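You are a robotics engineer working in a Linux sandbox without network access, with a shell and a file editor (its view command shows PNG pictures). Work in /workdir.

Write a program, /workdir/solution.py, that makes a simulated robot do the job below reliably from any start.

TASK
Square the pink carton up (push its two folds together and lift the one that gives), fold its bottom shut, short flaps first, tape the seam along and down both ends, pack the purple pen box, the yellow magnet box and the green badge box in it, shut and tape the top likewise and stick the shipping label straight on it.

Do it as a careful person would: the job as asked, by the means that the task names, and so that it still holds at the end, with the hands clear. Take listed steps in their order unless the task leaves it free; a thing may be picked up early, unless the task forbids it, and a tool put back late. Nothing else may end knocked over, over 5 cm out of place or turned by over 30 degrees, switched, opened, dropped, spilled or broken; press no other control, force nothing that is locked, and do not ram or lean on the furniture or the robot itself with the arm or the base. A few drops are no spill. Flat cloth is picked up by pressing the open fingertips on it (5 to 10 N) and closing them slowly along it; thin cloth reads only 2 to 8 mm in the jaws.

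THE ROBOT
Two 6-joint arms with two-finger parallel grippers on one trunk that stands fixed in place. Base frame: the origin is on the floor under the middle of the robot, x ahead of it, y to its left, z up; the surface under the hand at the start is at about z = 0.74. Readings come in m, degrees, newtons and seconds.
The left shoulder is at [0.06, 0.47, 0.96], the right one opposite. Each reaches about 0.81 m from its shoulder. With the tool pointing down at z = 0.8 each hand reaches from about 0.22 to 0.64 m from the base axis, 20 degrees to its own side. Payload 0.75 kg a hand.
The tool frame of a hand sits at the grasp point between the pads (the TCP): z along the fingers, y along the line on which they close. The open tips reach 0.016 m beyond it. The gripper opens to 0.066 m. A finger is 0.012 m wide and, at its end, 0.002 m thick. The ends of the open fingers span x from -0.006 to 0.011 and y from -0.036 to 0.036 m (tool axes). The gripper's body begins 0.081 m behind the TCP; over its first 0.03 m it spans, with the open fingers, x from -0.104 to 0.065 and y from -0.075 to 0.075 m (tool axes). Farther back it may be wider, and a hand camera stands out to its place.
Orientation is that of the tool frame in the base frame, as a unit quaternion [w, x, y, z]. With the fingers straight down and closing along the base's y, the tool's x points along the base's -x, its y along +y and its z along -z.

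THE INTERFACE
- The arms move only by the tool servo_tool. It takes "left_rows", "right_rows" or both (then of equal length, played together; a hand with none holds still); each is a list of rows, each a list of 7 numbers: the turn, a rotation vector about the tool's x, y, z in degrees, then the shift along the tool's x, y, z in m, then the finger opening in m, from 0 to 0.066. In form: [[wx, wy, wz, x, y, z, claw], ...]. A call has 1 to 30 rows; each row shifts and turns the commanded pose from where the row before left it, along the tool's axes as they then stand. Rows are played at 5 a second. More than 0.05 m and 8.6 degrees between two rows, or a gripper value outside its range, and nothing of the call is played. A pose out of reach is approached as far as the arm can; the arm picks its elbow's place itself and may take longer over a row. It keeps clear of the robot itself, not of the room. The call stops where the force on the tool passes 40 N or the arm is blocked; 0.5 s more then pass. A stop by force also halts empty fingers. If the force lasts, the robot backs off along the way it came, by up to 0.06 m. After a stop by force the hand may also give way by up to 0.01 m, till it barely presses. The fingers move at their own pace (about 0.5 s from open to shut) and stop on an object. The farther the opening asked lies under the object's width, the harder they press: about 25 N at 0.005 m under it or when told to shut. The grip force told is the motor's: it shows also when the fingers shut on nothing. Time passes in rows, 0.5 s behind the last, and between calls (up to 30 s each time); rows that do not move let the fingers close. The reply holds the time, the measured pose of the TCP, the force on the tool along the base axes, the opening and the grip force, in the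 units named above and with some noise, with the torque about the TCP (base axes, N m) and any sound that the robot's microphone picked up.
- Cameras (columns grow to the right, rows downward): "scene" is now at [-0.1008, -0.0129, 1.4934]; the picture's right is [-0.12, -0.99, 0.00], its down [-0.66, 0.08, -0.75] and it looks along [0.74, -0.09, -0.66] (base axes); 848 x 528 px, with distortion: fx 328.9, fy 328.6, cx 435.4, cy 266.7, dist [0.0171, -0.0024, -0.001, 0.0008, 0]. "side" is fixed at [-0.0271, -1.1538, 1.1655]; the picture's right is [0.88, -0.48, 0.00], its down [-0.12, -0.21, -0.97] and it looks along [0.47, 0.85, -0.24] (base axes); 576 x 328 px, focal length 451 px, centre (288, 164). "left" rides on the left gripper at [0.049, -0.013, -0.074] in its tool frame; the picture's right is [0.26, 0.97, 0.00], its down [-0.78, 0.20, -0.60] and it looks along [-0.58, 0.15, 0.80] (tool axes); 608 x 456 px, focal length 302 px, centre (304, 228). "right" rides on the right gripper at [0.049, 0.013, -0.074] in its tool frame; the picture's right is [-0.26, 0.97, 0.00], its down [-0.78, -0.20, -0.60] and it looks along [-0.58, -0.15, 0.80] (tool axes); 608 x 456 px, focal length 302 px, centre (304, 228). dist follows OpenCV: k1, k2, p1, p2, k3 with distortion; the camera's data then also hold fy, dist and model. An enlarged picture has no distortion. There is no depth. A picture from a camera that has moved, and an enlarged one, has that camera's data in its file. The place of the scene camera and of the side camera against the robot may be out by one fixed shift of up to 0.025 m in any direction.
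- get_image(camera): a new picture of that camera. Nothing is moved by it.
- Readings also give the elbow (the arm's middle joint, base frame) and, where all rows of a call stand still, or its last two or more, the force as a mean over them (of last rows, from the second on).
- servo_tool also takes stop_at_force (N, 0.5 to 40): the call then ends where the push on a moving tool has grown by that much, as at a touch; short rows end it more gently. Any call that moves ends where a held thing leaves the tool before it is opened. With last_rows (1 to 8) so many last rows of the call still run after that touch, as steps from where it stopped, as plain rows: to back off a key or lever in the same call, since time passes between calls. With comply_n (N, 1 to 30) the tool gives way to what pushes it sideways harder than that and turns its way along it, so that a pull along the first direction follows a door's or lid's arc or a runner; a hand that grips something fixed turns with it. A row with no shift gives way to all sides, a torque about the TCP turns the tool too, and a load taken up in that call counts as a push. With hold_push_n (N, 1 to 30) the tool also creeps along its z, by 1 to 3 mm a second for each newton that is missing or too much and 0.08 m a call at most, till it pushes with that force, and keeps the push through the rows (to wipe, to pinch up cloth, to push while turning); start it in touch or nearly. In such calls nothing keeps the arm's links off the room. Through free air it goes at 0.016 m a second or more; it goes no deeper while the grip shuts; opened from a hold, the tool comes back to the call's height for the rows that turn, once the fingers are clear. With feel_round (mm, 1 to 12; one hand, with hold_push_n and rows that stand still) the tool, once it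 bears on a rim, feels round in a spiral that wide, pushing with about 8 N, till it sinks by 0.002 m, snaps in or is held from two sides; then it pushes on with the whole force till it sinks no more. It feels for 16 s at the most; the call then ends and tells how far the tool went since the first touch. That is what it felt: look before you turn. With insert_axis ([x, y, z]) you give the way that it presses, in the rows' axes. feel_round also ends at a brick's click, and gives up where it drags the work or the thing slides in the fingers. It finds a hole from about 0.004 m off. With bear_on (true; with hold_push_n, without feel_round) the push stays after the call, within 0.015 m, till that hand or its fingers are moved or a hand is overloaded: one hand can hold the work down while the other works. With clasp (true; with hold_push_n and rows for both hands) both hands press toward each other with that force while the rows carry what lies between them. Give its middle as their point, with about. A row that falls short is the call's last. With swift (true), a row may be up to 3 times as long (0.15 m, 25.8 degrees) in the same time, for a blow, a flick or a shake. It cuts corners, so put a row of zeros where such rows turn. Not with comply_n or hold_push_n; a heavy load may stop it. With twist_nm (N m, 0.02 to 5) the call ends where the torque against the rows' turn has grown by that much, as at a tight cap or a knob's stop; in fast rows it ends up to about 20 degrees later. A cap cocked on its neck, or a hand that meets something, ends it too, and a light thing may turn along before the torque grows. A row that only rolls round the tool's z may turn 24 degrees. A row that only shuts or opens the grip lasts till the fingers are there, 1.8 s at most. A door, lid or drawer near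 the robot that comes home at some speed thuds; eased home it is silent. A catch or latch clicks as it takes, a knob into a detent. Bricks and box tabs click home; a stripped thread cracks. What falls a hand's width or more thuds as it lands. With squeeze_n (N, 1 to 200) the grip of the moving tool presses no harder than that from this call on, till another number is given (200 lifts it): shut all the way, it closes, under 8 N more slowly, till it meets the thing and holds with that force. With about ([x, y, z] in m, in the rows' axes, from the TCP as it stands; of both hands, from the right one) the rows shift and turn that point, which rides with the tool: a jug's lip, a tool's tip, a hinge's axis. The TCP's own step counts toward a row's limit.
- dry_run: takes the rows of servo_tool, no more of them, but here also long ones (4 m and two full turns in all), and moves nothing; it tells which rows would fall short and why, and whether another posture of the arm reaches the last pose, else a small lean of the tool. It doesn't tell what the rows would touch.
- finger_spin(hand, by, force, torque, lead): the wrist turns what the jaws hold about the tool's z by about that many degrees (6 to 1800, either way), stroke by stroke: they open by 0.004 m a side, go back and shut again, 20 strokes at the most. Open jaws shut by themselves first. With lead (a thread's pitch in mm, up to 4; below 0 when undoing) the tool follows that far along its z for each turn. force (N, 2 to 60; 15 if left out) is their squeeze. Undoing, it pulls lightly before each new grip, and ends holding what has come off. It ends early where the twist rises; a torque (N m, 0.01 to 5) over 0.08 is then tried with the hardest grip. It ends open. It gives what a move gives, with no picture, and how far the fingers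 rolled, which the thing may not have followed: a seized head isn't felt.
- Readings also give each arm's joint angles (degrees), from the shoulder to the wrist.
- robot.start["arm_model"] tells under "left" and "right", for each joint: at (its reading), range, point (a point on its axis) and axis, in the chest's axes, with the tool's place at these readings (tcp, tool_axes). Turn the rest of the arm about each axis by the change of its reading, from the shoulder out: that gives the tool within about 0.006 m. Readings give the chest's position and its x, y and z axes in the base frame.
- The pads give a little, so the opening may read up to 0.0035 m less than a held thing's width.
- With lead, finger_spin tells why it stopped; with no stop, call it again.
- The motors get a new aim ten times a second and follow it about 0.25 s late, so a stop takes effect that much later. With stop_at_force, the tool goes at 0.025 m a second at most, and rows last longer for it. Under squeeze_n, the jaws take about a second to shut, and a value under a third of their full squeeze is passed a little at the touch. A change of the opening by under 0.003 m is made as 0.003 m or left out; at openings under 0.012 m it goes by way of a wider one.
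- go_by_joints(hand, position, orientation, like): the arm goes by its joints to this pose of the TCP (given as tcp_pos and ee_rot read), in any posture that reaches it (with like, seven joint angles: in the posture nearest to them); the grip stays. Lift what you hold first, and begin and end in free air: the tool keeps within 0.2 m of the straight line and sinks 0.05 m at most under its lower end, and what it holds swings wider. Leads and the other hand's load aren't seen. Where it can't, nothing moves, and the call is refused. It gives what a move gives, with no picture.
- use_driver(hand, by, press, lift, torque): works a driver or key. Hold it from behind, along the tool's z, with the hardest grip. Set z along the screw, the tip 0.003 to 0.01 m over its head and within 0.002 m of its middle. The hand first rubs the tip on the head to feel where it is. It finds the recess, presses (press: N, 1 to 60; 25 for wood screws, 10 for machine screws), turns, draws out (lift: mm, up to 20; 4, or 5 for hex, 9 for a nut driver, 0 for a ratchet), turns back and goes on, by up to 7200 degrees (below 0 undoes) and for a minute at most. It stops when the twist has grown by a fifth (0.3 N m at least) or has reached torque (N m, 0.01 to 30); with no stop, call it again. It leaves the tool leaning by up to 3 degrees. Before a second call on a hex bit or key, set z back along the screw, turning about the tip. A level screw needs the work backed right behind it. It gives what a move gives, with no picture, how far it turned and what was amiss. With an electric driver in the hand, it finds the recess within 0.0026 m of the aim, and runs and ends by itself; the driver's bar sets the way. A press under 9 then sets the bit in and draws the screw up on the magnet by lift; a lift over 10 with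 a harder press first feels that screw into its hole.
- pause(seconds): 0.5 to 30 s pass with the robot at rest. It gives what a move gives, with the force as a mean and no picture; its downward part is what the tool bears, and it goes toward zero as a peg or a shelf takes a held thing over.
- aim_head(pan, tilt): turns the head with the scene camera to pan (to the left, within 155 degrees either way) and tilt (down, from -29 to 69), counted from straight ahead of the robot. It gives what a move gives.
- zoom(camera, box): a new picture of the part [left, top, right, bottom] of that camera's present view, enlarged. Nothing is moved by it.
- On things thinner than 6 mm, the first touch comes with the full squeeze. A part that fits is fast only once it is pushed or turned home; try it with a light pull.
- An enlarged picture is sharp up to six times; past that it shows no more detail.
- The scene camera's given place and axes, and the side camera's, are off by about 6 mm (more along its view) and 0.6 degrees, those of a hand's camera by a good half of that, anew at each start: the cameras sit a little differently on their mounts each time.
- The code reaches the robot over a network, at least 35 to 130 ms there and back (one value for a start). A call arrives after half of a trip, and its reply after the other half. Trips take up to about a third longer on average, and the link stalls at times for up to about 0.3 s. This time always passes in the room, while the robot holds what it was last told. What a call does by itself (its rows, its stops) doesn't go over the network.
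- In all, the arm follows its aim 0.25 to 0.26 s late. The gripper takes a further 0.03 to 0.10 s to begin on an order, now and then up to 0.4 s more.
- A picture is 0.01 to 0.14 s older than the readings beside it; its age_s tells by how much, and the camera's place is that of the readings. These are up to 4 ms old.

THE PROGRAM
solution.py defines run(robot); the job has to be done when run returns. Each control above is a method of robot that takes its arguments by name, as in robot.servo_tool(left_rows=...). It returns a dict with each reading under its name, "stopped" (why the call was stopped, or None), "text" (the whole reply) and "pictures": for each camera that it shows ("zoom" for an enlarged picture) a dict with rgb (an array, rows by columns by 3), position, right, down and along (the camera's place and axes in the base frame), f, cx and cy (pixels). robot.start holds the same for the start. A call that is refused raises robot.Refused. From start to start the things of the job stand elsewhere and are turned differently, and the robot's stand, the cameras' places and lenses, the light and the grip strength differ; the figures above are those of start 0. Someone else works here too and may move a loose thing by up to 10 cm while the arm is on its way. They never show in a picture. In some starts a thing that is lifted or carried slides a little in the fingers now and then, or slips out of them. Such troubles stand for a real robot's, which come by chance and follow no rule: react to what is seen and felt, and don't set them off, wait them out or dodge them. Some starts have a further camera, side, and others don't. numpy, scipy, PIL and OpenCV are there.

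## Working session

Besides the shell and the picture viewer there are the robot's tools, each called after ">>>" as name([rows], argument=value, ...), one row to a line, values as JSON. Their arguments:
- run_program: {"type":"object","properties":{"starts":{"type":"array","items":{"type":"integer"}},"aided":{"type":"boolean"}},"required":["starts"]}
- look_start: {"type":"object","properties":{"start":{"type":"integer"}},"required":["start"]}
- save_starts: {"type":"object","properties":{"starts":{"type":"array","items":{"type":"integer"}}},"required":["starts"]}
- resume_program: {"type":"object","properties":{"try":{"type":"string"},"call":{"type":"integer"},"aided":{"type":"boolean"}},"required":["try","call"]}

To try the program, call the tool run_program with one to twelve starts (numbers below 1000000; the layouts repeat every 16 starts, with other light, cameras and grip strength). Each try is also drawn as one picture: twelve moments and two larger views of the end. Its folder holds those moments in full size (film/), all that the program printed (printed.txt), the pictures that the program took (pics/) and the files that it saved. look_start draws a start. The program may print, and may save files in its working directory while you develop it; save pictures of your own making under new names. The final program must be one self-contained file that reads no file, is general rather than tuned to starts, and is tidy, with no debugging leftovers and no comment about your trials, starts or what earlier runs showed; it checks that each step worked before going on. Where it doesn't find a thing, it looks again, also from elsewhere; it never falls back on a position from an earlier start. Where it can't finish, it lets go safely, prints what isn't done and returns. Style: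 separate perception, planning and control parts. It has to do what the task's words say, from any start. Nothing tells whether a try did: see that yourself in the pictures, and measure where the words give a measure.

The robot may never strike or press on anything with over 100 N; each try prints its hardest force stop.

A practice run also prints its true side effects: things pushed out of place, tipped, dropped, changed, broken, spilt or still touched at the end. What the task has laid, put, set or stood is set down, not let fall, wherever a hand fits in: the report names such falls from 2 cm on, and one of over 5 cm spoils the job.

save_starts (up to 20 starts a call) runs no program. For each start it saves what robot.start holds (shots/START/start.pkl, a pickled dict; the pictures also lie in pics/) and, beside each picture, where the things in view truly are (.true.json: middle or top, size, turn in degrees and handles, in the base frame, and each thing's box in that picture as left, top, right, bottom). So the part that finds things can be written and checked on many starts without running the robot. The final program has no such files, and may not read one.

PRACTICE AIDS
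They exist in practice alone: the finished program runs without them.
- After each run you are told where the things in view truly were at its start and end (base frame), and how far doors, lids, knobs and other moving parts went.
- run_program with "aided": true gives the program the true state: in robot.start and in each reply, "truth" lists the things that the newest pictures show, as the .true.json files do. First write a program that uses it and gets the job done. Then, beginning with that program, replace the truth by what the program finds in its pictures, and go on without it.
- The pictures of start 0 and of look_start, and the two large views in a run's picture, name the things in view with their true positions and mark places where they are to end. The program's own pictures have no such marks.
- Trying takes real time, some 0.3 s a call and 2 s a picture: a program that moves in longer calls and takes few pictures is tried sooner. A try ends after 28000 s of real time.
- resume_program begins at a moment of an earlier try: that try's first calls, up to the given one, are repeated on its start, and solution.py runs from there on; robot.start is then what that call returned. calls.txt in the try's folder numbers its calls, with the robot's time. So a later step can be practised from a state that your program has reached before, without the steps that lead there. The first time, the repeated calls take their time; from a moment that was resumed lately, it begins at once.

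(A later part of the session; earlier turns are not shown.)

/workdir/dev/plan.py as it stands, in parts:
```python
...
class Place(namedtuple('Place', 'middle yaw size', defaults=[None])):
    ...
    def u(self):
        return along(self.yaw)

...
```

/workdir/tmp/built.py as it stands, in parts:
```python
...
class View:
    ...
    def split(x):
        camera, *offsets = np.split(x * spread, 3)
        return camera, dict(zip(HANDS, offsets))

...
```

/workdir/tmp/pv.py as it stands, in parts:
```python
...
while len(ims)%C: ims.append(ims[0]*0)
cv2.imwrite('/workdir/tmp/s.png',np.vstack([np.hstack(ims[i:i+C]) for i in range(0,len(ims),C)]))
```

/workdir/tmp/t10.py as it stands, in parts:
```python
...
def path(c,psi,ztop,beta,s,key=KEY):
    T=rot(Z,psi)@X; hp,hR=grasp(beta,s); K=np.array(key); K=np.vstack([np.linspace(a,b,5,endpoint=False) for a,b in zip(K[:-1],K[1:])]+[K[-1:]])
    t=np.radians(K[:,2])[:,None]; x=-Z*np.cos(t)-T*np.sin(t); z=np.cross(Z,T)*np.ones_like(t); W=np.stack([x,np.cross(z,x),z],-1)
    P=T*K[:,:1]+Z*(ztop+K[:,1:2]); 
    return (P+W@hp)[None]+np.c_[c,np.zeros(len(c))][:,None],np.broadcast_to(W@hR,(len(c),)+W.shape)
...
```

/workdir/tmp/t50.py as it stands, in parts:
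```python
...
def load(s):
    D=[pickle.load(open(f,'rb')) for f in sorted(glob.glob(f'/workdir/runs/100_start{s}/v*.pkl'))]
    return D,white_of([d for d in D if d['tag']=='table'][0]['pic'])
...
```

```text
start 107: the program ran to its end; ended at 947 s after 524 calls; force stops 0; side effects: none; picture: runs/139_start107/film.png
truly, at the start (base frame, m): pink carton middle [0.461, -0.084, 0.742], turned -97.0 degrees; purple pen box middle [0.489, 0.245, 0.755], turned -160.0 degrees; pink carton inside top [0.417, -0.079, 0.828], turned -97.0 degrees; yellow magnet box middle [0.353, 0.112, 0.756], turned 101.0 degrees; green badge box middle [0.497, 0.152, 0.758], turned 174.0 degrees; shipping label middle [0.648, 0.115, 0.815], turned -118.0 degrees; pink carton front bottom flap middle [0.368, -0.073, 0.742], turned to 0.0 degrees (shut 90.0, open 0.0); pink carton left bottom flap middle [0.376, -0.038, 0.749], turned to 0.0 degrees (shut 90.0, open 0.0); pink carton back bottom flap middle [0.347, -0.241, 0.752], turned to 0.0 degrees (shut 90.0, open 0.0); pink carton left wall middle [0.466, -0.05, 0.749], turned to 2.0 degrees (shut 90.0, open 0.0); pink carton back wall middle [0.44, -0.253, 0.752], turned to 178.0 degrees (shut 90.0, open 0.0); pink carton right bottom flap middle [0.346, -0.277, 0.745], turned to -0.0 degrees (shut 90.0, open 0.0); pink carton left top flap middle [0.555, -0.061, 0.749], turned to 0.0 degrees (shut 90.0, open 0.0); pink carton front top flap middle [0.554, -0.096, 0.742], turned to 0.0 degrees (shut 90.0, open 0.0); pink carton back top flap middle [0.533, -0.265, 0.752], turned to 0.0 degrees (shut 90.0, open 0.0)
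truly, at the end (base frame, m): pink carton middle [0.368, -0.184, 0.792], turned 157.0 degrees; purple pen box middle [0.354, -0.124, 0.762], turned 158.0 degrees; pink carton inside top [0.401, -0.104, 0.748], turned 157.0 degrees; yellow magnet box middle [0.36, -0.049, 0.763], turned 158.0 degrees; green badge box middle [0.429, -0.076, 0.764], turned 157.0 degrees; shipping label middle [0.383, -0.143, 0.846], turned -112.0 degrees; teal tape gun middle [0.49, -0.514, 0.769], turned 11.0 degrees; pink carton front top flap middle [0.384, -0.144, 0.843], turned to 90.2 degrees (shut 90.0, open 0.0); pink carton left top flap middle [0.471, -0.134, 0.834], turned to 96.5 degrees (shut 90.0, open 0.0)
truly, parts that move: pink carton front bottom flap turns from 90 (shut) to 0 (open) degrees: 0 at the start, -37.9 to 90.3 on the way, 90 at the end; pink carton left bottom flap turns from 90 (shut) to 0 (open) degrees: 0 at the start, 0 to 151.6 on the way, 89.7 at the end; pink carton back bottom flap turns from 90 (shut) to 0 (open) degrees: 0 at the start, -41.1 to 90.5 on the way, 90 at the end; pink carton left wall turns from 90 (shut) to 0 (open) degrees: 2 at the start, 2 to 135 on the way, 87.7 at the end; pink carton back wall turns from 90 (shut) to 0 (open) degrees: 178 at the start, 45 to 178 on the way, 92.3 at the end; pink carton right bottom flap turns from 90 (shut) to 0 (open) degrees: -0 at the start, -0 to 159.2 on the way, 89.7 at the end; pink carton left top flap turns from 90 (shut) to 0 (open) degrees: 0 at the start, 0 to 158.1 on the way, 96.5 at the end; pink carton front top flap turns from 90 (shut) to 0 (open) degrees: 0 at the start, -43.1 to 90.4 on the way, 90.2 at the end
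The carton is packed, taped and labelled.

start 108: the program ran to its end; ended at 940 s after 523 calls; force stops 0; side effects: none; picture: runs/139_start108/film.png
truly, at the start (base frame, m): pink carton middle [0.475, -0.061, 0.742], turned -92.0 degrees; purple pen box middle [0.539, 0.237, 0.755], turned -154.0 degrees; pink carton inside top [0.43, -0.06, 0.828], turned -92.0 degrees; yellow magnet box middle [0.369, 0.138, 0.756], turned -79.0 degrees; green badge box middle [0.468, 0.104, 0.758], turned -174.0 degrees; shipping label middle [0.707, 0.169, 0.815], turned -59.0 degrees; pink carton front bottom flap middle [0.381, -0.059, 0.742], turned to 0.0 degrees (shut 90.0, open 0.0); pink carton left bottom flap middle [0.386, -0.024, 0.749], turned to 0.0 degrees (shut 90.0, open 0.0); pink carton back bottom flap middle [0.377, -0.229, 0.752], turned to 0.0 degrees (shut 90.0, open 0.0); pink carton left wall middle [0.476, -0.026, 0.749], turned to 2.0 degrees (shut 90.0, open 0.0); pink carton back wall middle [0.471, -0.231, 0.752], turned to 178.0 degrees (shut 90.0, open 0.0); pink carton front top flap middle [0.569, -0.064, 0.742], turned to 0.0 degrees (shut 90.0, open 0.0); pink carton left top flap middle [0.566, -0.029, 0.749], turned to 0.0 degrees (shut 90.0, open 0.0); pink carton back top flap middle [0.564, -0.234, 0.752], turned to 0.0 degrees (shut 90.0, open 0.0); label feeder middle [0.729, 0.182, 0.777], turned -59.0 degrees
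truly, at the end (base frame, m): pink carton middle [0.402, -0.193, 0.792], turned 158.0 degrees; purple pen box middle [0.383, -0.137, 0.762], turned 159.0 degrees; pink carton inside top [0.434, -0.112, 0.748], turned 158.0 degrees; yellow magnet box middle [0.388, -0.059, 0.763], turned -21.0 degrees; green badge box middle [0.458, -0.084, 0.764], turned 158.0 degrees; shipping label middle [0.418, -0.146, 0.845], turned -111.0 degrees; teal tape gun middle [0.548, -0.463, 0.769], turned 10.0 degrees; pink carton front top flap middle [0.418, -0.153, 0.843], turned to 90.2 degrees (shut 90.0, open 0.0)
truly, parts that move: pink carton front bottom flap turns from 90 (shut) to 0 (open) degrees: 0 at the start, -39.4 to 90.3 on the way, 90 at the end; pink carton left bottom flap turns from 90 (shut) to 0 (open) degrees: 0 at the start, 0 to 148.6 on the way, 89.7 at the end; pink carton back bottom flap turns from 90 (shut) to 0 (open) degrees: 0 at the start, -41 to 90.4 on the way, 90 at the end; pink carton left wall turns from 90 (shut) to 0 (open) degrees: 2 at the start, 2 to 135 on the way, 87.7 at the end; pink carton back wall turns from 90 (shut) to 0 (open) degrees: 178 at the start, 45 to 178 on the way, 92.3 at the end; pink carton front top flap turns from 90 (shut) to 0 (open) degrees: 0 at the start, -41.7 to 90.4 on the way, 90.2 at the end; pink carton left top flap turns from 90 (shut) to 0 (open) degrees: 0 at the start, -0.1 to 158.6 on the way, 96.9 at the end; pink carton back top flap turns from 90 (shut) to 0 (open) degrees: 0 at the start, -43.7 to 90.3 on the way, 90.2 at the end
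The carton is packed, taped and labelled.
```

```bash
cd /workdir; cmp solution.py old/solution_139.py && echo same; ls runs/139_start100 runs/139_start100/film; ls runs/139_start100/pics | wc -l; ls runs/139_start100/pics | tail -40 | tr '\n' ' '
```

```text
same
runs/139_start100:
calls.txt
film
film.png
pics
printed.txt
solution.py

runs/139_start100/film:
00_0s.png
01_37s.png
02_71s.png
03_108s.png
04_156s.png
05_224s.png
06_374s.png
07_518s.png
08_680s.png
09_797s.png
10_941s.png
11_1097s.png
270
541_zoom.json 541_zoom.png 553_zoom.json 553_zoom.png 562_zoom.json 562_zoom.png 566_zoom.json 566_zoom.png 572_zoom.json 572_zoom.png 573_zoom.json 573_zoom.png 575_zoom.json 575_zoom.png 584_zoom.json 584_zoom.png 590_zoom.json 590_zoom.png 597_zoom.json 597_zoom.png 631_zoom.json 631_zoom.png 632_zoom.json 632_zoom.png 637_right.json 637_right.png 639_zoom.json 639_zoom.png 640_zoom.json 640_zoom.png 641_zoom.json 641_zoom.png 651_zoom.json 651_zoom.png 669_zoom.json 669_zoom.png 670_zoom.json 670_zoom.png 671_zoom.json 671_zoom.png 
```

View /workdir/runs/139_start100/film.png

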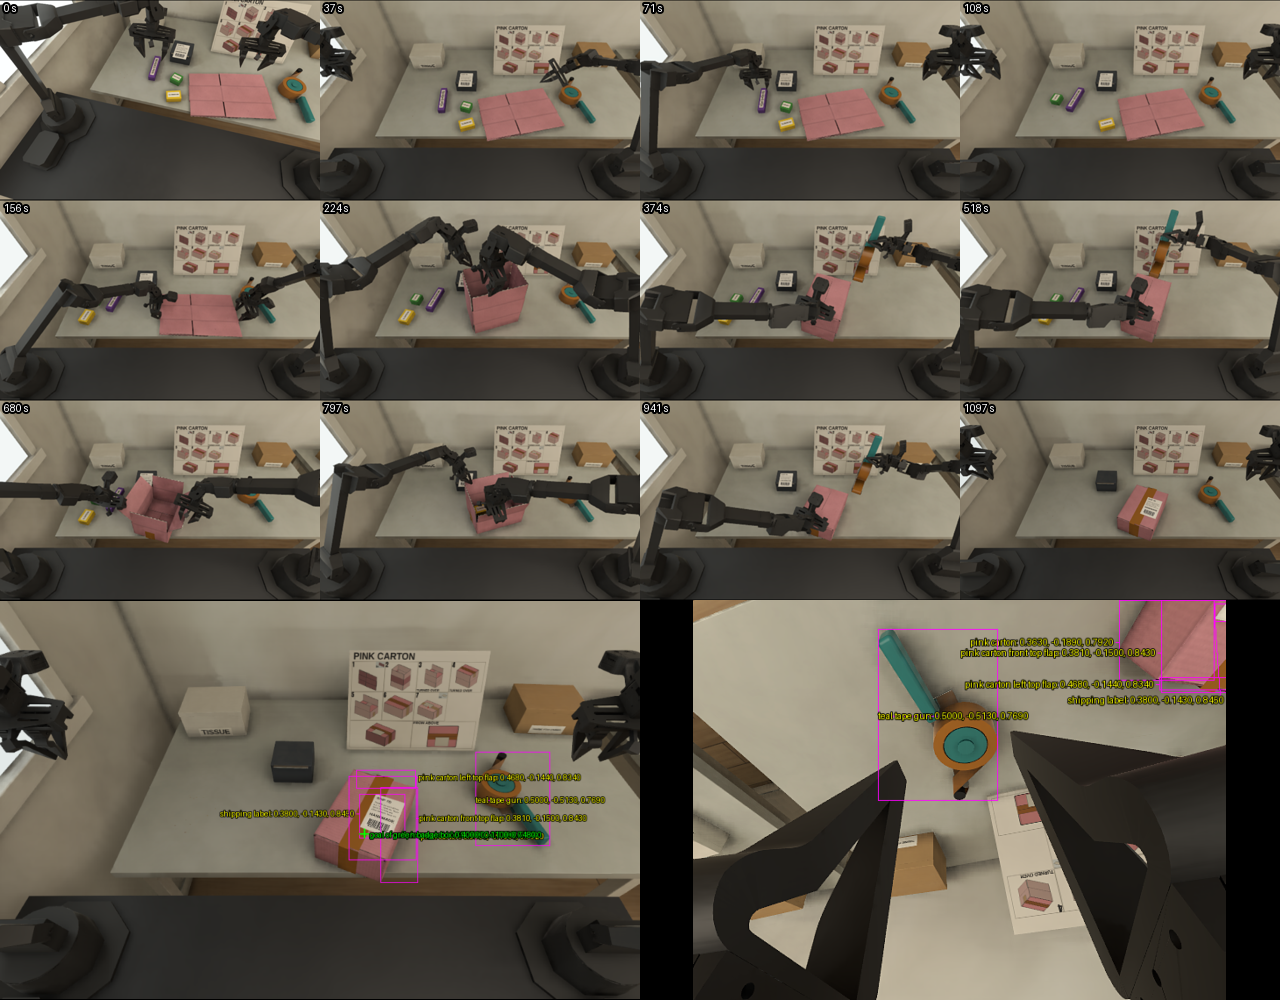

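```bash
cd /workdir; for s in 97 98 99 100 101 102 103 104 105 106 107 108; do echo -n "$s: "; ls runs/139_start$s/pics | grep -E "_(right|left).png" | tr '\n' ' '; echo; done; head -c 600 runs/139_start100/calls.txt; cat runs/139_start100/pics/637_right.json; cat runs/139_start100/pics/632_zoom.json
```

```text
97: 000_left.png 000_right.png 060_left.png 068_right.png 314_right.png 548_right.png 
98: 000_left.png 000_right.png 058_left.png 067_right.png 426_right.png 655_right.png 
99: 000_left.png 000_right.png 059_left.png 067_right.png 314_right.png 535_right.png 
100: 000_left.png 000_right.png 058_left.png 066_right.png 406_right.png 637_right.png 
101: 000_left.png 000_right.png 058_left.png 066_right.png 310_right.png 531_right.png 
102: 000_left.png 000_right.png 059_left.png 067_right.png 386_right.png 600_right.png 
103: 000_left.png 000_right.png 058_left.png 066_right.png 372_right.png 589_right.png 
104: 000_left.png 000_right.png 058_left.png 066_right.png 334_right.png 553_right.png 
105: 000_left.png 000_right.png 058_left.png 066_right.png 327_right.png 675_right.png 
106: 000_left.png 000_right.png 058_left.png 066_right.png 311_right.png 533_right.png 
107: 000_left.png 000_right.png 058_left.png 066_right.png 324_right.png 542_right.png 
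108: 000_left.png 000_right.png 058_left.png 066_right.png 324_right.png 541_right.png 
1 1.8 s go_by_joints
2 3.4 s go_by_joints
3 4.6 s aim_head
4 4.7 s get_image
5 4.8 s zoom
6 6.0 s servo_tool
7 7.8 s go_by_joints
8 7.9 s zoom
9 10.5 s go_by_joints
10 10.6 s zoom
11 12.7 s go_by_joints
12 12.8 s zoom
13 14.5 s go_by_joints
14 14.6 s zoom
15 16.5 s go_by_joints
16 16.6 s zoom
17 18.3 s go_by_joints
18 18.4 s zoom
19 20.6 s go_by_joints
20 20.7 s zoom
21 23.8 s go_by_joints
22 23.9 s zoom
23 25.6 s go_by_joints
24 25.8 s zoom
25 28.7 s go_by_joints
26 29.9 s servo_tool
27 31.6 s go_by_joints
28 31.8 s zoom
29 34.4 s go_by_joints
30 34.5 s zoom
31 36.6 s go_by_joints
32 36.7 s z{"position": [0.5562, -0.3485, 0.9501], "right": [-0.995, -0.0996, -0.0081], "down": [-0.0858, 0.811, 0.5787], "along": [-0.0511, 0.5766, -0.8155], "f": 301.5, "cx": 304.0, "cy": 228.0, "age_s": 0.133}{"position": [-0.1101, 0.0001, 1.4785], "right": [0.0015, -1.0, 0.0], "down": [-0.766, -0.0011, -0.6429], "along": [0.6429, 0.001, -0.766], "f": 1264.3, "cx": 284.6, "cy": 188.9, "age_s": 0.136}
```

```bash
cd /workdir; cat > tmp/ends.py <<'E'
"""ends.py RUN S... -> tmp/s.png: per start a row: bottom seam zoom, bottom far end, top seam zoom, top far end, last label zoom"""
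import sys,os,cv2,numpy as np
run=sys.argv[1]; rows=[]; W,H=380,270
for s in sys.argv[2:]:
    d=f'runs/{run}_start{s}/pics/'; f=sorted((x for x in os.listdir(d) if x.endswith('.png')),key=lambda x:int(x.split('_')[0]))
    rights=[i for i,x in enumerate(f) if x.endswith('_right.png') and int(x.split('_')[0])>100]
    pick=[]
    for i in (rights[0],rights[-1]) if len(rights)>=2 else rights: pick+=[f[i-1],f[i]]
    pick+=[f[-2]]
    ims=[]
    for x in pick:
        im=cv2.imread(d+x); im=np.clip(im*(200/np.percentile(im,90)),0,255).astype(np.uint8)
        im=cv2.resize(im,(W,H),interpolation=cv2.INTER_AREA); cv2.putText(im,f'{s} {x[:-4]}',(4,16),0,.55,(255,0,0),2); ims.append(im)
    ims+=[np.zeros((H,W,3),np.uint8)]*(5-len(ims)); rows.append(np.hstack(ims))
cv2.imwrite('tmp/s.png',np.vstack(rows))
E
python3 tmp/ends.py 139 97 98 99 100; cp tmp/s.png tmp/s1.png; python3 tmp/ends.py 139 101 102 103 104; cp tmp/s.png tmp/s2.png; python3 tmp/ends.py 139 105 106 107 108; cp tmp/s.png tmp/s3.png
```

```text
(no output)
```

View /workdir/tmp/s1.png

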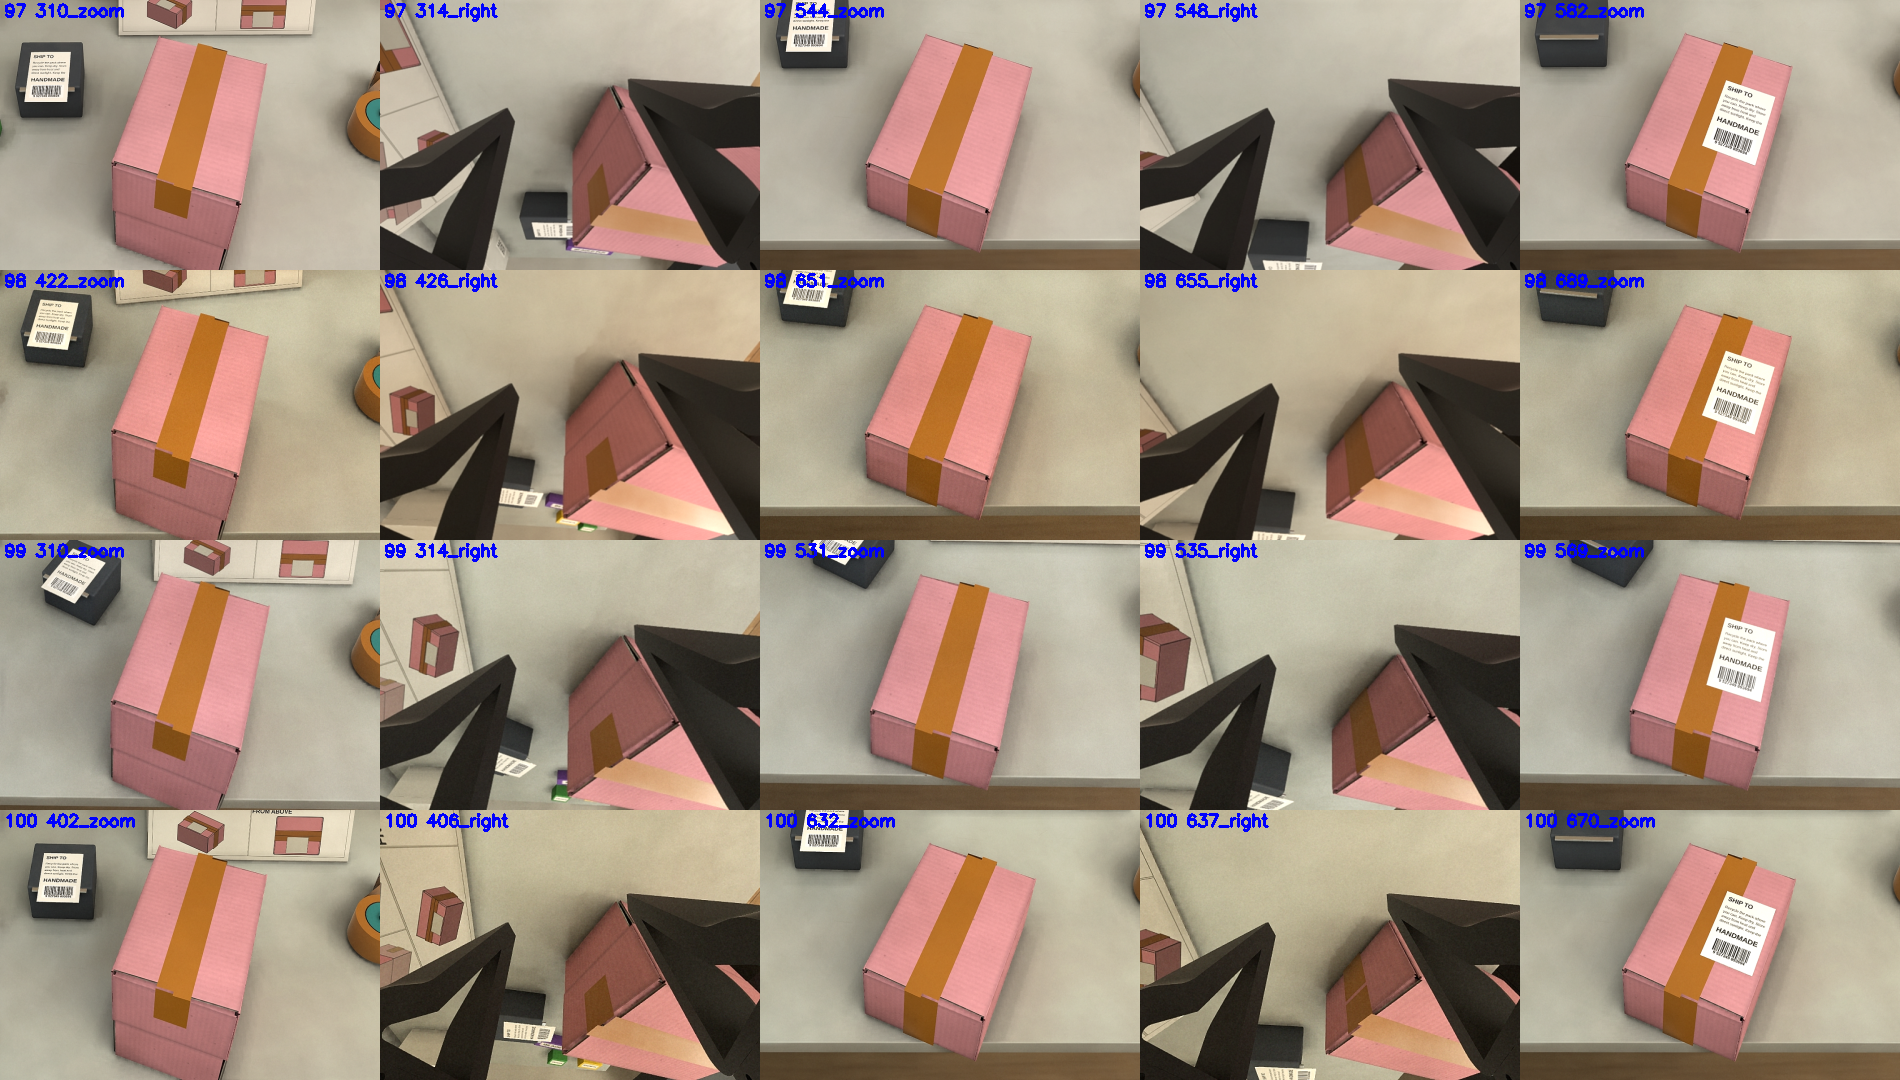

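View /workdir/tmp/s2.png

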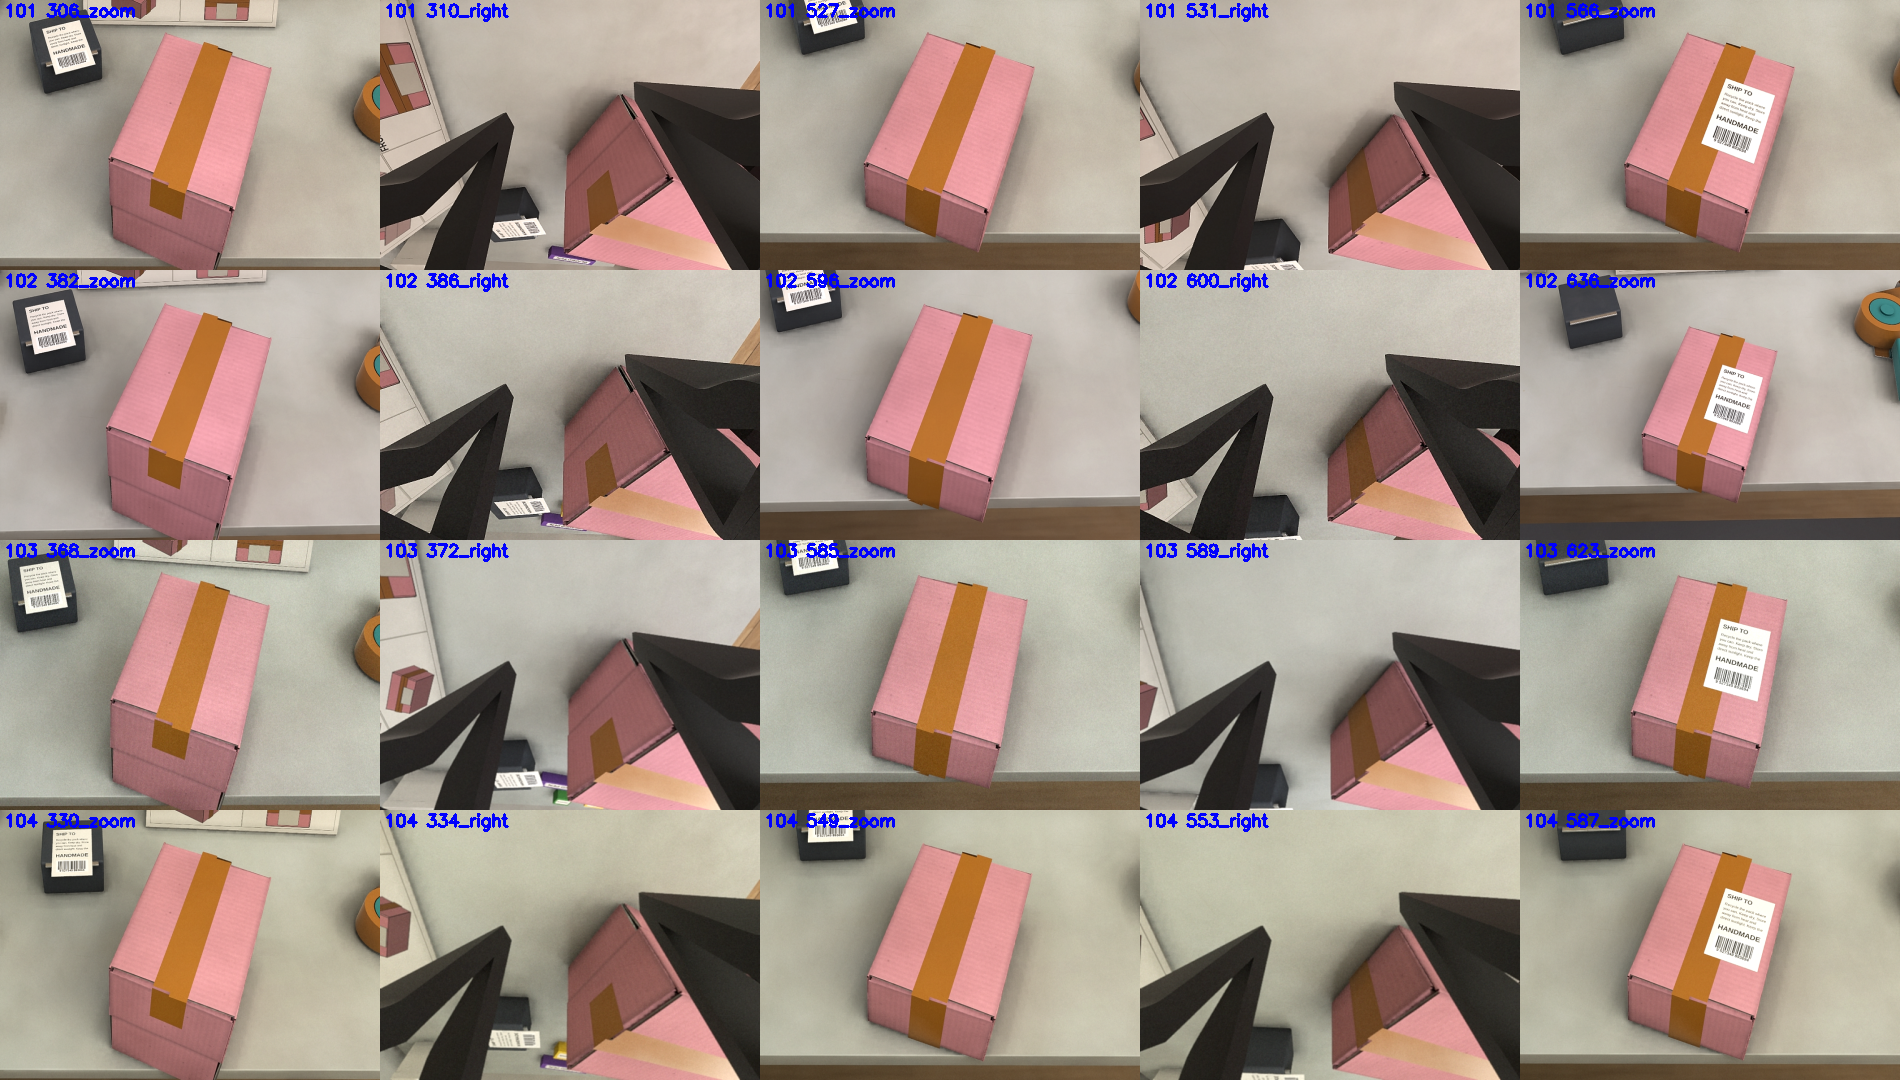

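View /workdir/tmp/s3.png

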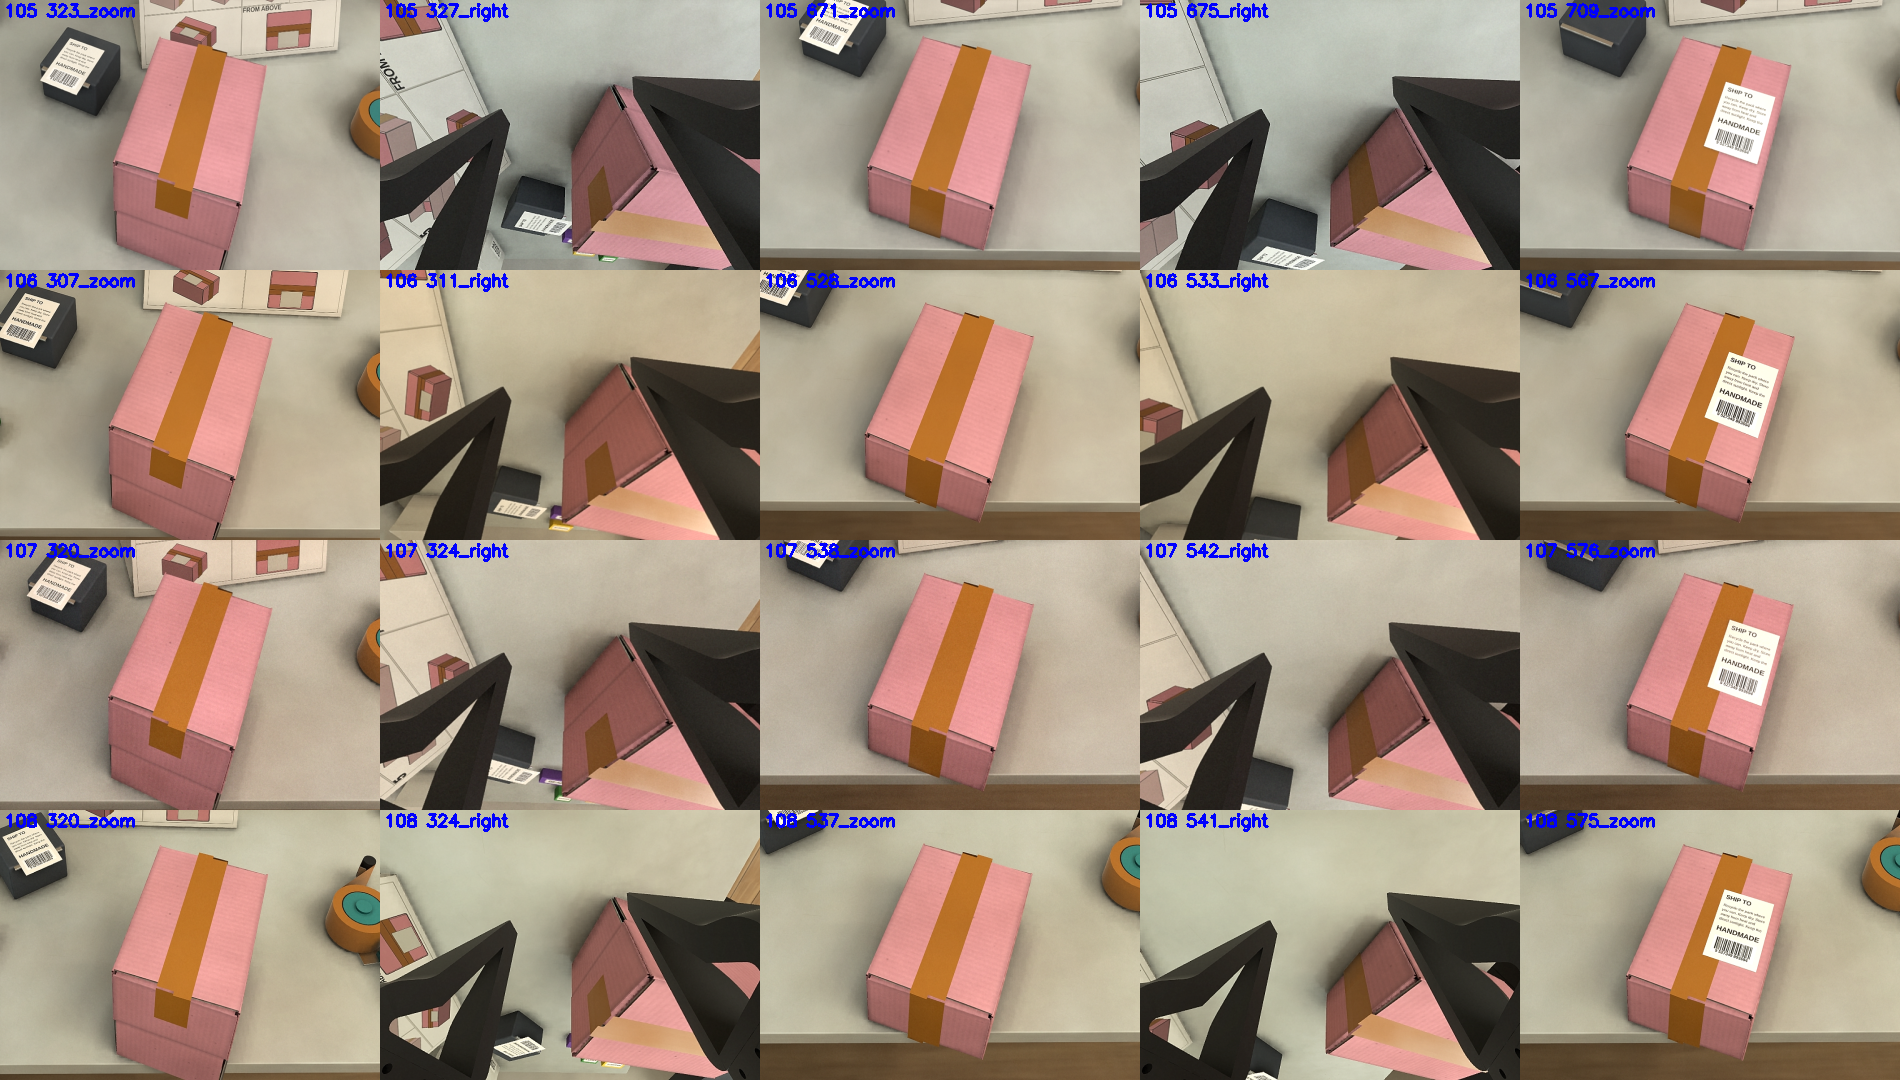

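```bash
cd /workdir; python3 - <<'E'
import cv2,numpy as np,os
def g(s,x): 
    im=cv2.imread(f'runs/139_start{s}/pics/{x}.png'); return np.clip(im*(200/np.percentile(im,90)),0,255).astype(np.uint8)
ims=[]
for s,x in ((105,'709_zoom'),(104,'587_zoom'),(107,'576_zoom')):
    im=g(s,x); h,w=im.shape[:2]; c=im[int(h*.2):int(h*.75),int(w*.38):int(w*.78)]; ims.append(cv2.resize(c,(600,560),interpolation=cv2.INTER_CUBIC))
cv2.imwrite('tmp/s.png',np.hstack(ims)); print(h,w)
E
ls runs/139_start101/pics | grep png | sort -n | awk -F_ '$1>340 && $1<470' | tr '\n' ' '; ls runs/139_start105/pics | grep png | sort -n | tail -12 | tr '\n' ' '
```

```text
527 848
348_zoom.png 349_zoom.png 350_zoom.png 356_zoom.png 366_zoom.png 367_zoom.png 368_zoom.png 369_zoom.png 375_zoom.png 385_zoom.png 386_zoom.png 387_zoom.png 388_zoom.png 394_zoom.png 405_zoom.png 406_zoom.png 407_zoom.png 408_zoom.png 409_zoom.png 410_zoom.png 423_zoom.png 434_zoom.png 435_zoom.png 447_zoom.png 456_zoom.png 460_zoom.png 467_zoom.png 468_zoom.png 627_zoom.png 634_zoom.png 670_zoom.png 671_zoom.png 675_right.png 677_zoom.png 678_zoom.png 679_zoom.png 690_zoom.png 708_zoom.png 709_zoom.png 710_zoom.png 
```

View /workdir/tmp/s.png

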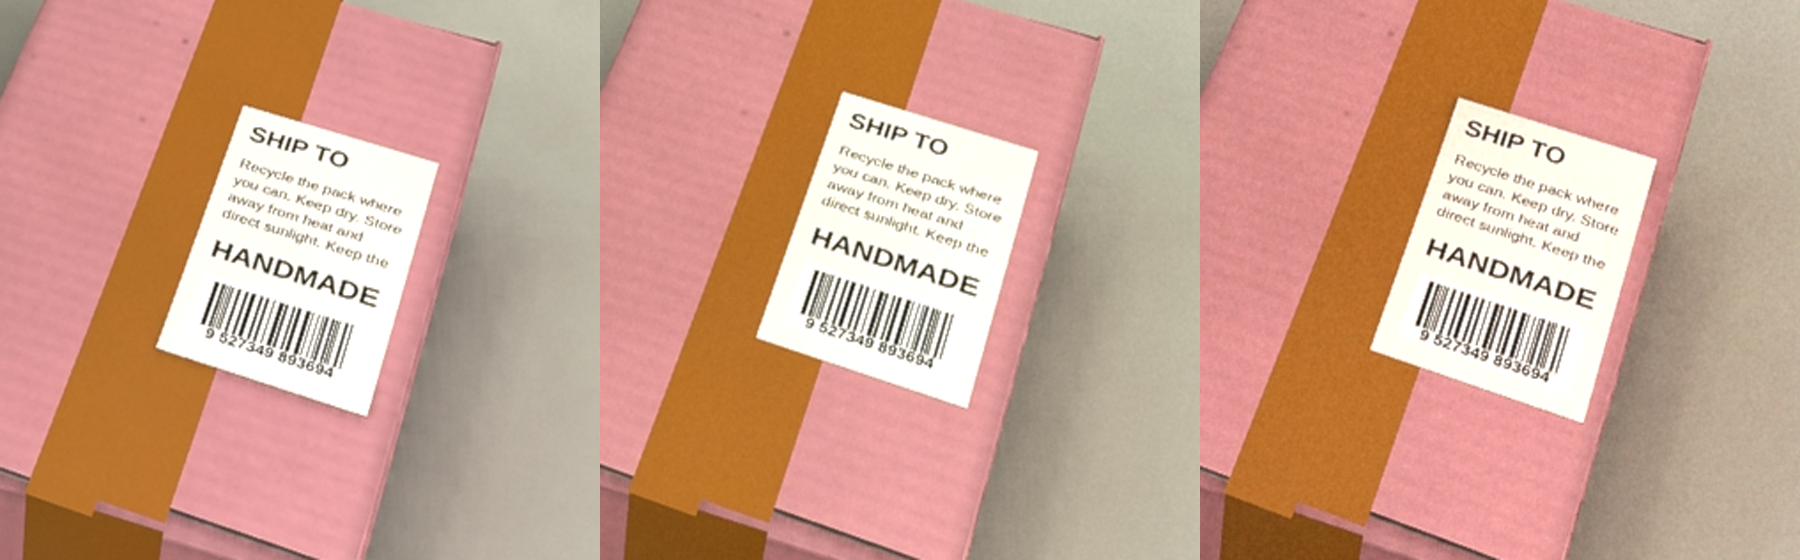

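```bash
cd /workdir; cat > tmp/labflat.py <<'E'
"""labflat.py RUN S..: label outline on the lid's level, from the label check zoom"""
import sys,os,json,cv2,numpy as np
sys.path.insert(0,'dev')
from scipy.ndimage import map_coordinates
def measure(d):
    f=sorted((x for x in os.listdir(d) if x.endswith('zoom.png')),key=lambda x:int(x.split('_')[0]))
    for x in f[::-1][:12]:
        j=json.load(open(d+x[:-4]+'.json'))
        if not 1150<j['f']<1400: continue
        im=cv2.imread(d+x)[:,:,::-1].astype(np.float32)
        pos=np.array(j['position']); A=np.array([j['right'],j['down'],j['along']])
        def level(px,z=0.845):
            r=np.c_[(px-[j['cx'],j['cy']])/j['f'],np.ones(len(px))]@A; return pos+r*(z-pos[2])/r[:,2:]
        def proj(P):
            l=(P-pos)@A.T; return np.array([j['cx'],j['cy']])+j['f']*l[...,:2]/l[...,2:]
        g=cv2.GaussianBlur(im[:,:,1],(0,0),1); h,w=g.shape
        sub=g[int(h*.2):int(h*.75),int(w*.38):int(w*.78)]; white=np.percentile(sub,95)
        m=np.zeros_like(g,np.uint8); m[int(h*.2):int(h*.75),int(w*.38):int(w*.78)]=sub>0.9*white
        m=cv2.morphologyEx(m,cv2.MORPH_CLOSE,np.ones((5,5)))
        o=max(cv2.findContours(m,0,1)[0],key=cv2.contourArea)[:,0]
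        (cx,cy),(a,b),ang=cv2.minAreaRect(np.float32(level(o)[:,:2]))
        if b>a: ang+=90
        ang=(ang+90)%180-90; u=np.array([np.cos(np.radians(ang)),np.sin(np.radians(ang)),0]); v=np.array([-u[1],u[0],0]); c=np.array([cx,cy,.845])
        def edge(p,n):
            t=np.arange(-.005,.0081,.0001); px=proj(p+t[:,None]*n); s=map_coordinates(im[:,:,1],px.T[::-1],order=1)
            k=np.argmin(np.gradient(cv2.GaussianBlur(s[:,None],(0,0),4)[:,0]))
            out=s[min(k+12,len(s)-1):min(k+22,len(s))].mean(); px2=proj(p+np.arange(.009,.012,.0005)[:,None]*n); far=map_coordinates(im[:,:,1],px2.T[::-1],order=1).mean()
            return t[k],out/far
        res={}
        for name,n,half,side,offs in (('near',-u,.057,v,(-.025,-.015,-.005)),('far',u,.057,v,(-.025,-.015,-.005)),('left',v,.038,u,(-.045,-.03,0,.03,.045))):
            res[name]=[edge(c+n*half+side*k,n) for k in offs]
        L=114+1000*(np.mean([e[0] for e in res['near']])+np.mean([e[0] for e in res['far']]))
        return x,round(L,1),'shade near %.2f far %.2f left'%(np.mean([e[1] for e in res['near']]),np.mean([e[1] for e in res['far']])),[round(float(e[1]),2) for e in res['left']]
for s in sys.argv[2:]:
    try: print(s,*measure(f'runs/{sys.argv[1]}_start{s}/pics/'))
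    except Exception as e: print(s,'-',e)
E
python3 tmp/labflat.py 139 $(seq 97 108); python3 tmp/labflat.py 138 $(seq 85 96); sed -n '/^def label_spot/,$p' dev/plan.py; sed -n '/^def plan_labelling/,/^def plan_smoothing/p' dev/plan.py | head -5
```

```text
97 582_zoom.png 112.2 shade near 1.02 far 1.01 left [1.01, 0.98, 1.01, 1.01, 1.01]
98 689_zoom.png 113.8 shade near 1.00 far 1.01 left [1.0, 1.07, 0.99, 1.01, 1.02]
99 569_zoom.png 112.1 shade near 1.01 far 0.98 left [1.03, 1.02, 1.02, 0.98, 1.01]
100 670_zoom.png 112.5 shade near 0.97 far 1.02 left [1.04, 1.01, 1.0, 0.99, 0.97]
101 566_zoom.png 112.6 shade near 1.00 far 0.99 left [1.03, 1.01, 0.98, 0.98, 1.01]
102 634_zoom.png 113.0 shade near 0.98 far 0.99 left [1.01, 1.01, 1.01, 1.01, 0.98]
103 623_zoom.png 111.9 shade near 1.01 far 1.01 left [0.98, 1.01, 1.01, 1.01, 1.04]
104 587_zoom.png 112.5 shade near 1.01 far 1.00 left [1.01, 1.02, 0.97, 1.01, 1.04]
105 709_zoom.png 111.3 shade near 0.86 far 1.02 left [0.98, 1.0, 0.99, 0.99, 1.0]
106 567_zoom.png 117.1 shade near 1.01 far 1.00 left [1.01, 1.01, 0.99, 1.0, 0.99]
107 576_zoom.png 115.0 shade near 0.99 far 0.95 left [1.0, 1.0, 1.02, 0.96, 0.93]
108 575_zoom.png 114.9 shade near 1.03 far 1.01 left [0.99, 1.02, 1.0, 1.02, 1.03]
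85 580_zoom.png 112.4 shade near 1.00 far 0.99 left [1.0, 1.0, 1.01, 1.01, 1.01]
86 575_zoom.png 111.3 shade near 1.00 far 1.00 left [1.02, 0.98, 1.02, 1.01, 0.99]
87 580_zoom.png 115.1 shade near 1.02 far 1.00 left [1.0, 1.01, 1.0, 1.0, 0.99]
88 595_zoom.png 113.9 shade near 1.02 far 1.01 left [0.99, 1.06, 1.02, 0.99, 0.98]
89 601_zoom.png 114.0 shade near 0.92 far 1.01 left [1.0, 1.04, 1.02, 1.02, 1.0]
90 573_zoom.png 111.3 shade near 0.99 far 0.98 left [1.02, 1.0, 1.02, 1.02, 0.94]
91 570_zoom.png 114.0 shade near 1.02 far 1.01 left [1.01, 1.01, 1.01, 1.04, 1.01]
92 647_zoom.png 114.0 shade near 1.01 far 1.02 left [1.03, 1.03, 1.01, 0.99, 1.02]
93 576_zoom.png 112.6 shade near 1.00 far 1.03 left [1.02, 1.0, 1.01, 1.02, 1.01]
94 695_zoom.png 112.4 shade near 0.98 far 1.02 left [1.01, 1.03, 1.01, 1.0, 0.99]
95 689_zoom.png 113.4 shade near 0.87 far 0.99 left [1.02, 0.99, 1.01, 1.0, 1.0]
96 591_zoom.png 113.0 shade near 1.01 far 1.01 left [1.01, 1.01, 0.98, 1.0, 1.01]
def label_spot(carton):
    return Place(carton.at(0, -0.039, LID), carton.yaw)


def plan_labelling(label, carton):
    """The left hand's ways to the end of the label that stands out from its feeder, to lift it off, and to lay it on.

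    The drooping label's free end touches down first; then the hand sinks, lets go and draws back.
    """
    def stages(swing):
        def pinch(place, u, z, tilt=18, grip=None):
            R = frame(place.u * cosd(tilt) - Z * sind(tilt), x=-place.a) @ rot(Y, swing)
            return tips(place.at(u - LABEL[0] / 2 - 0.005 * abs(sind(swing)), 0, z), R, grip)
        return ([pinch(label, u, z, grip=0.03) for u, z in ((-0.04, 0.08), (-0.03, 0), (0.012, 0))],
                [pinch(label, u, z) for u, z in ((0.012, 0.03), (0, 0.08), (-0.06, 0.14))],
                [pinch(label_spot(carton), *stance) for stance in (
                    (0.03, 0.15), (0.03, 0.08), (0.03, 0.056), (0.02, 0.035, 22), (0.015, 0.012, 28),
                    (0.015, 0.016, 28, 0.016), (-0.03, 0.025, 28), (-0.05, 0.12, 35))])
    return roomiest('left', map(stages, (0, 10, 20, 26, 32, 38, -10)))


def plan_smoothing(label, u, above, force=0.0):
    return tips(label.at(u, 0, above), leaning(label.u, -15), 0.045, -Z * force)
def plan_labelling(label, carton):
    """The left hand's ways to the end of the label that stands out from its feeder, to lift it off, and to lay it on.

    The drooping label's free end touches down first; then the hand sinks, lets go and draws back.
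    """
```

```bash
cd /workdir; python3 - <<'E'
import cv2,numpy as np,os
def g(s,x): 
    im=cv2.imread(f'runs/139_start{s}/pics/{x}.png'); return np.clip(im*(200/np.percentile(im,90)),0,255).astype(np.uint8)
ims=[]
for s,x in ((101,'394_zoom'),(101,'405_zoom'),(101,'408_zoom'),(101,'434_zoom')):
    im=g(s,x); ims.append(cv2.resize(im,(800,500),interpolation=cv2.INTER_CUBIC))
cv2.imwrite('tmp/s.png',np.vstack([np.hstack(ims[:2]),np.hstack(ims[2:])]))
E
```

```text
(no output)
```

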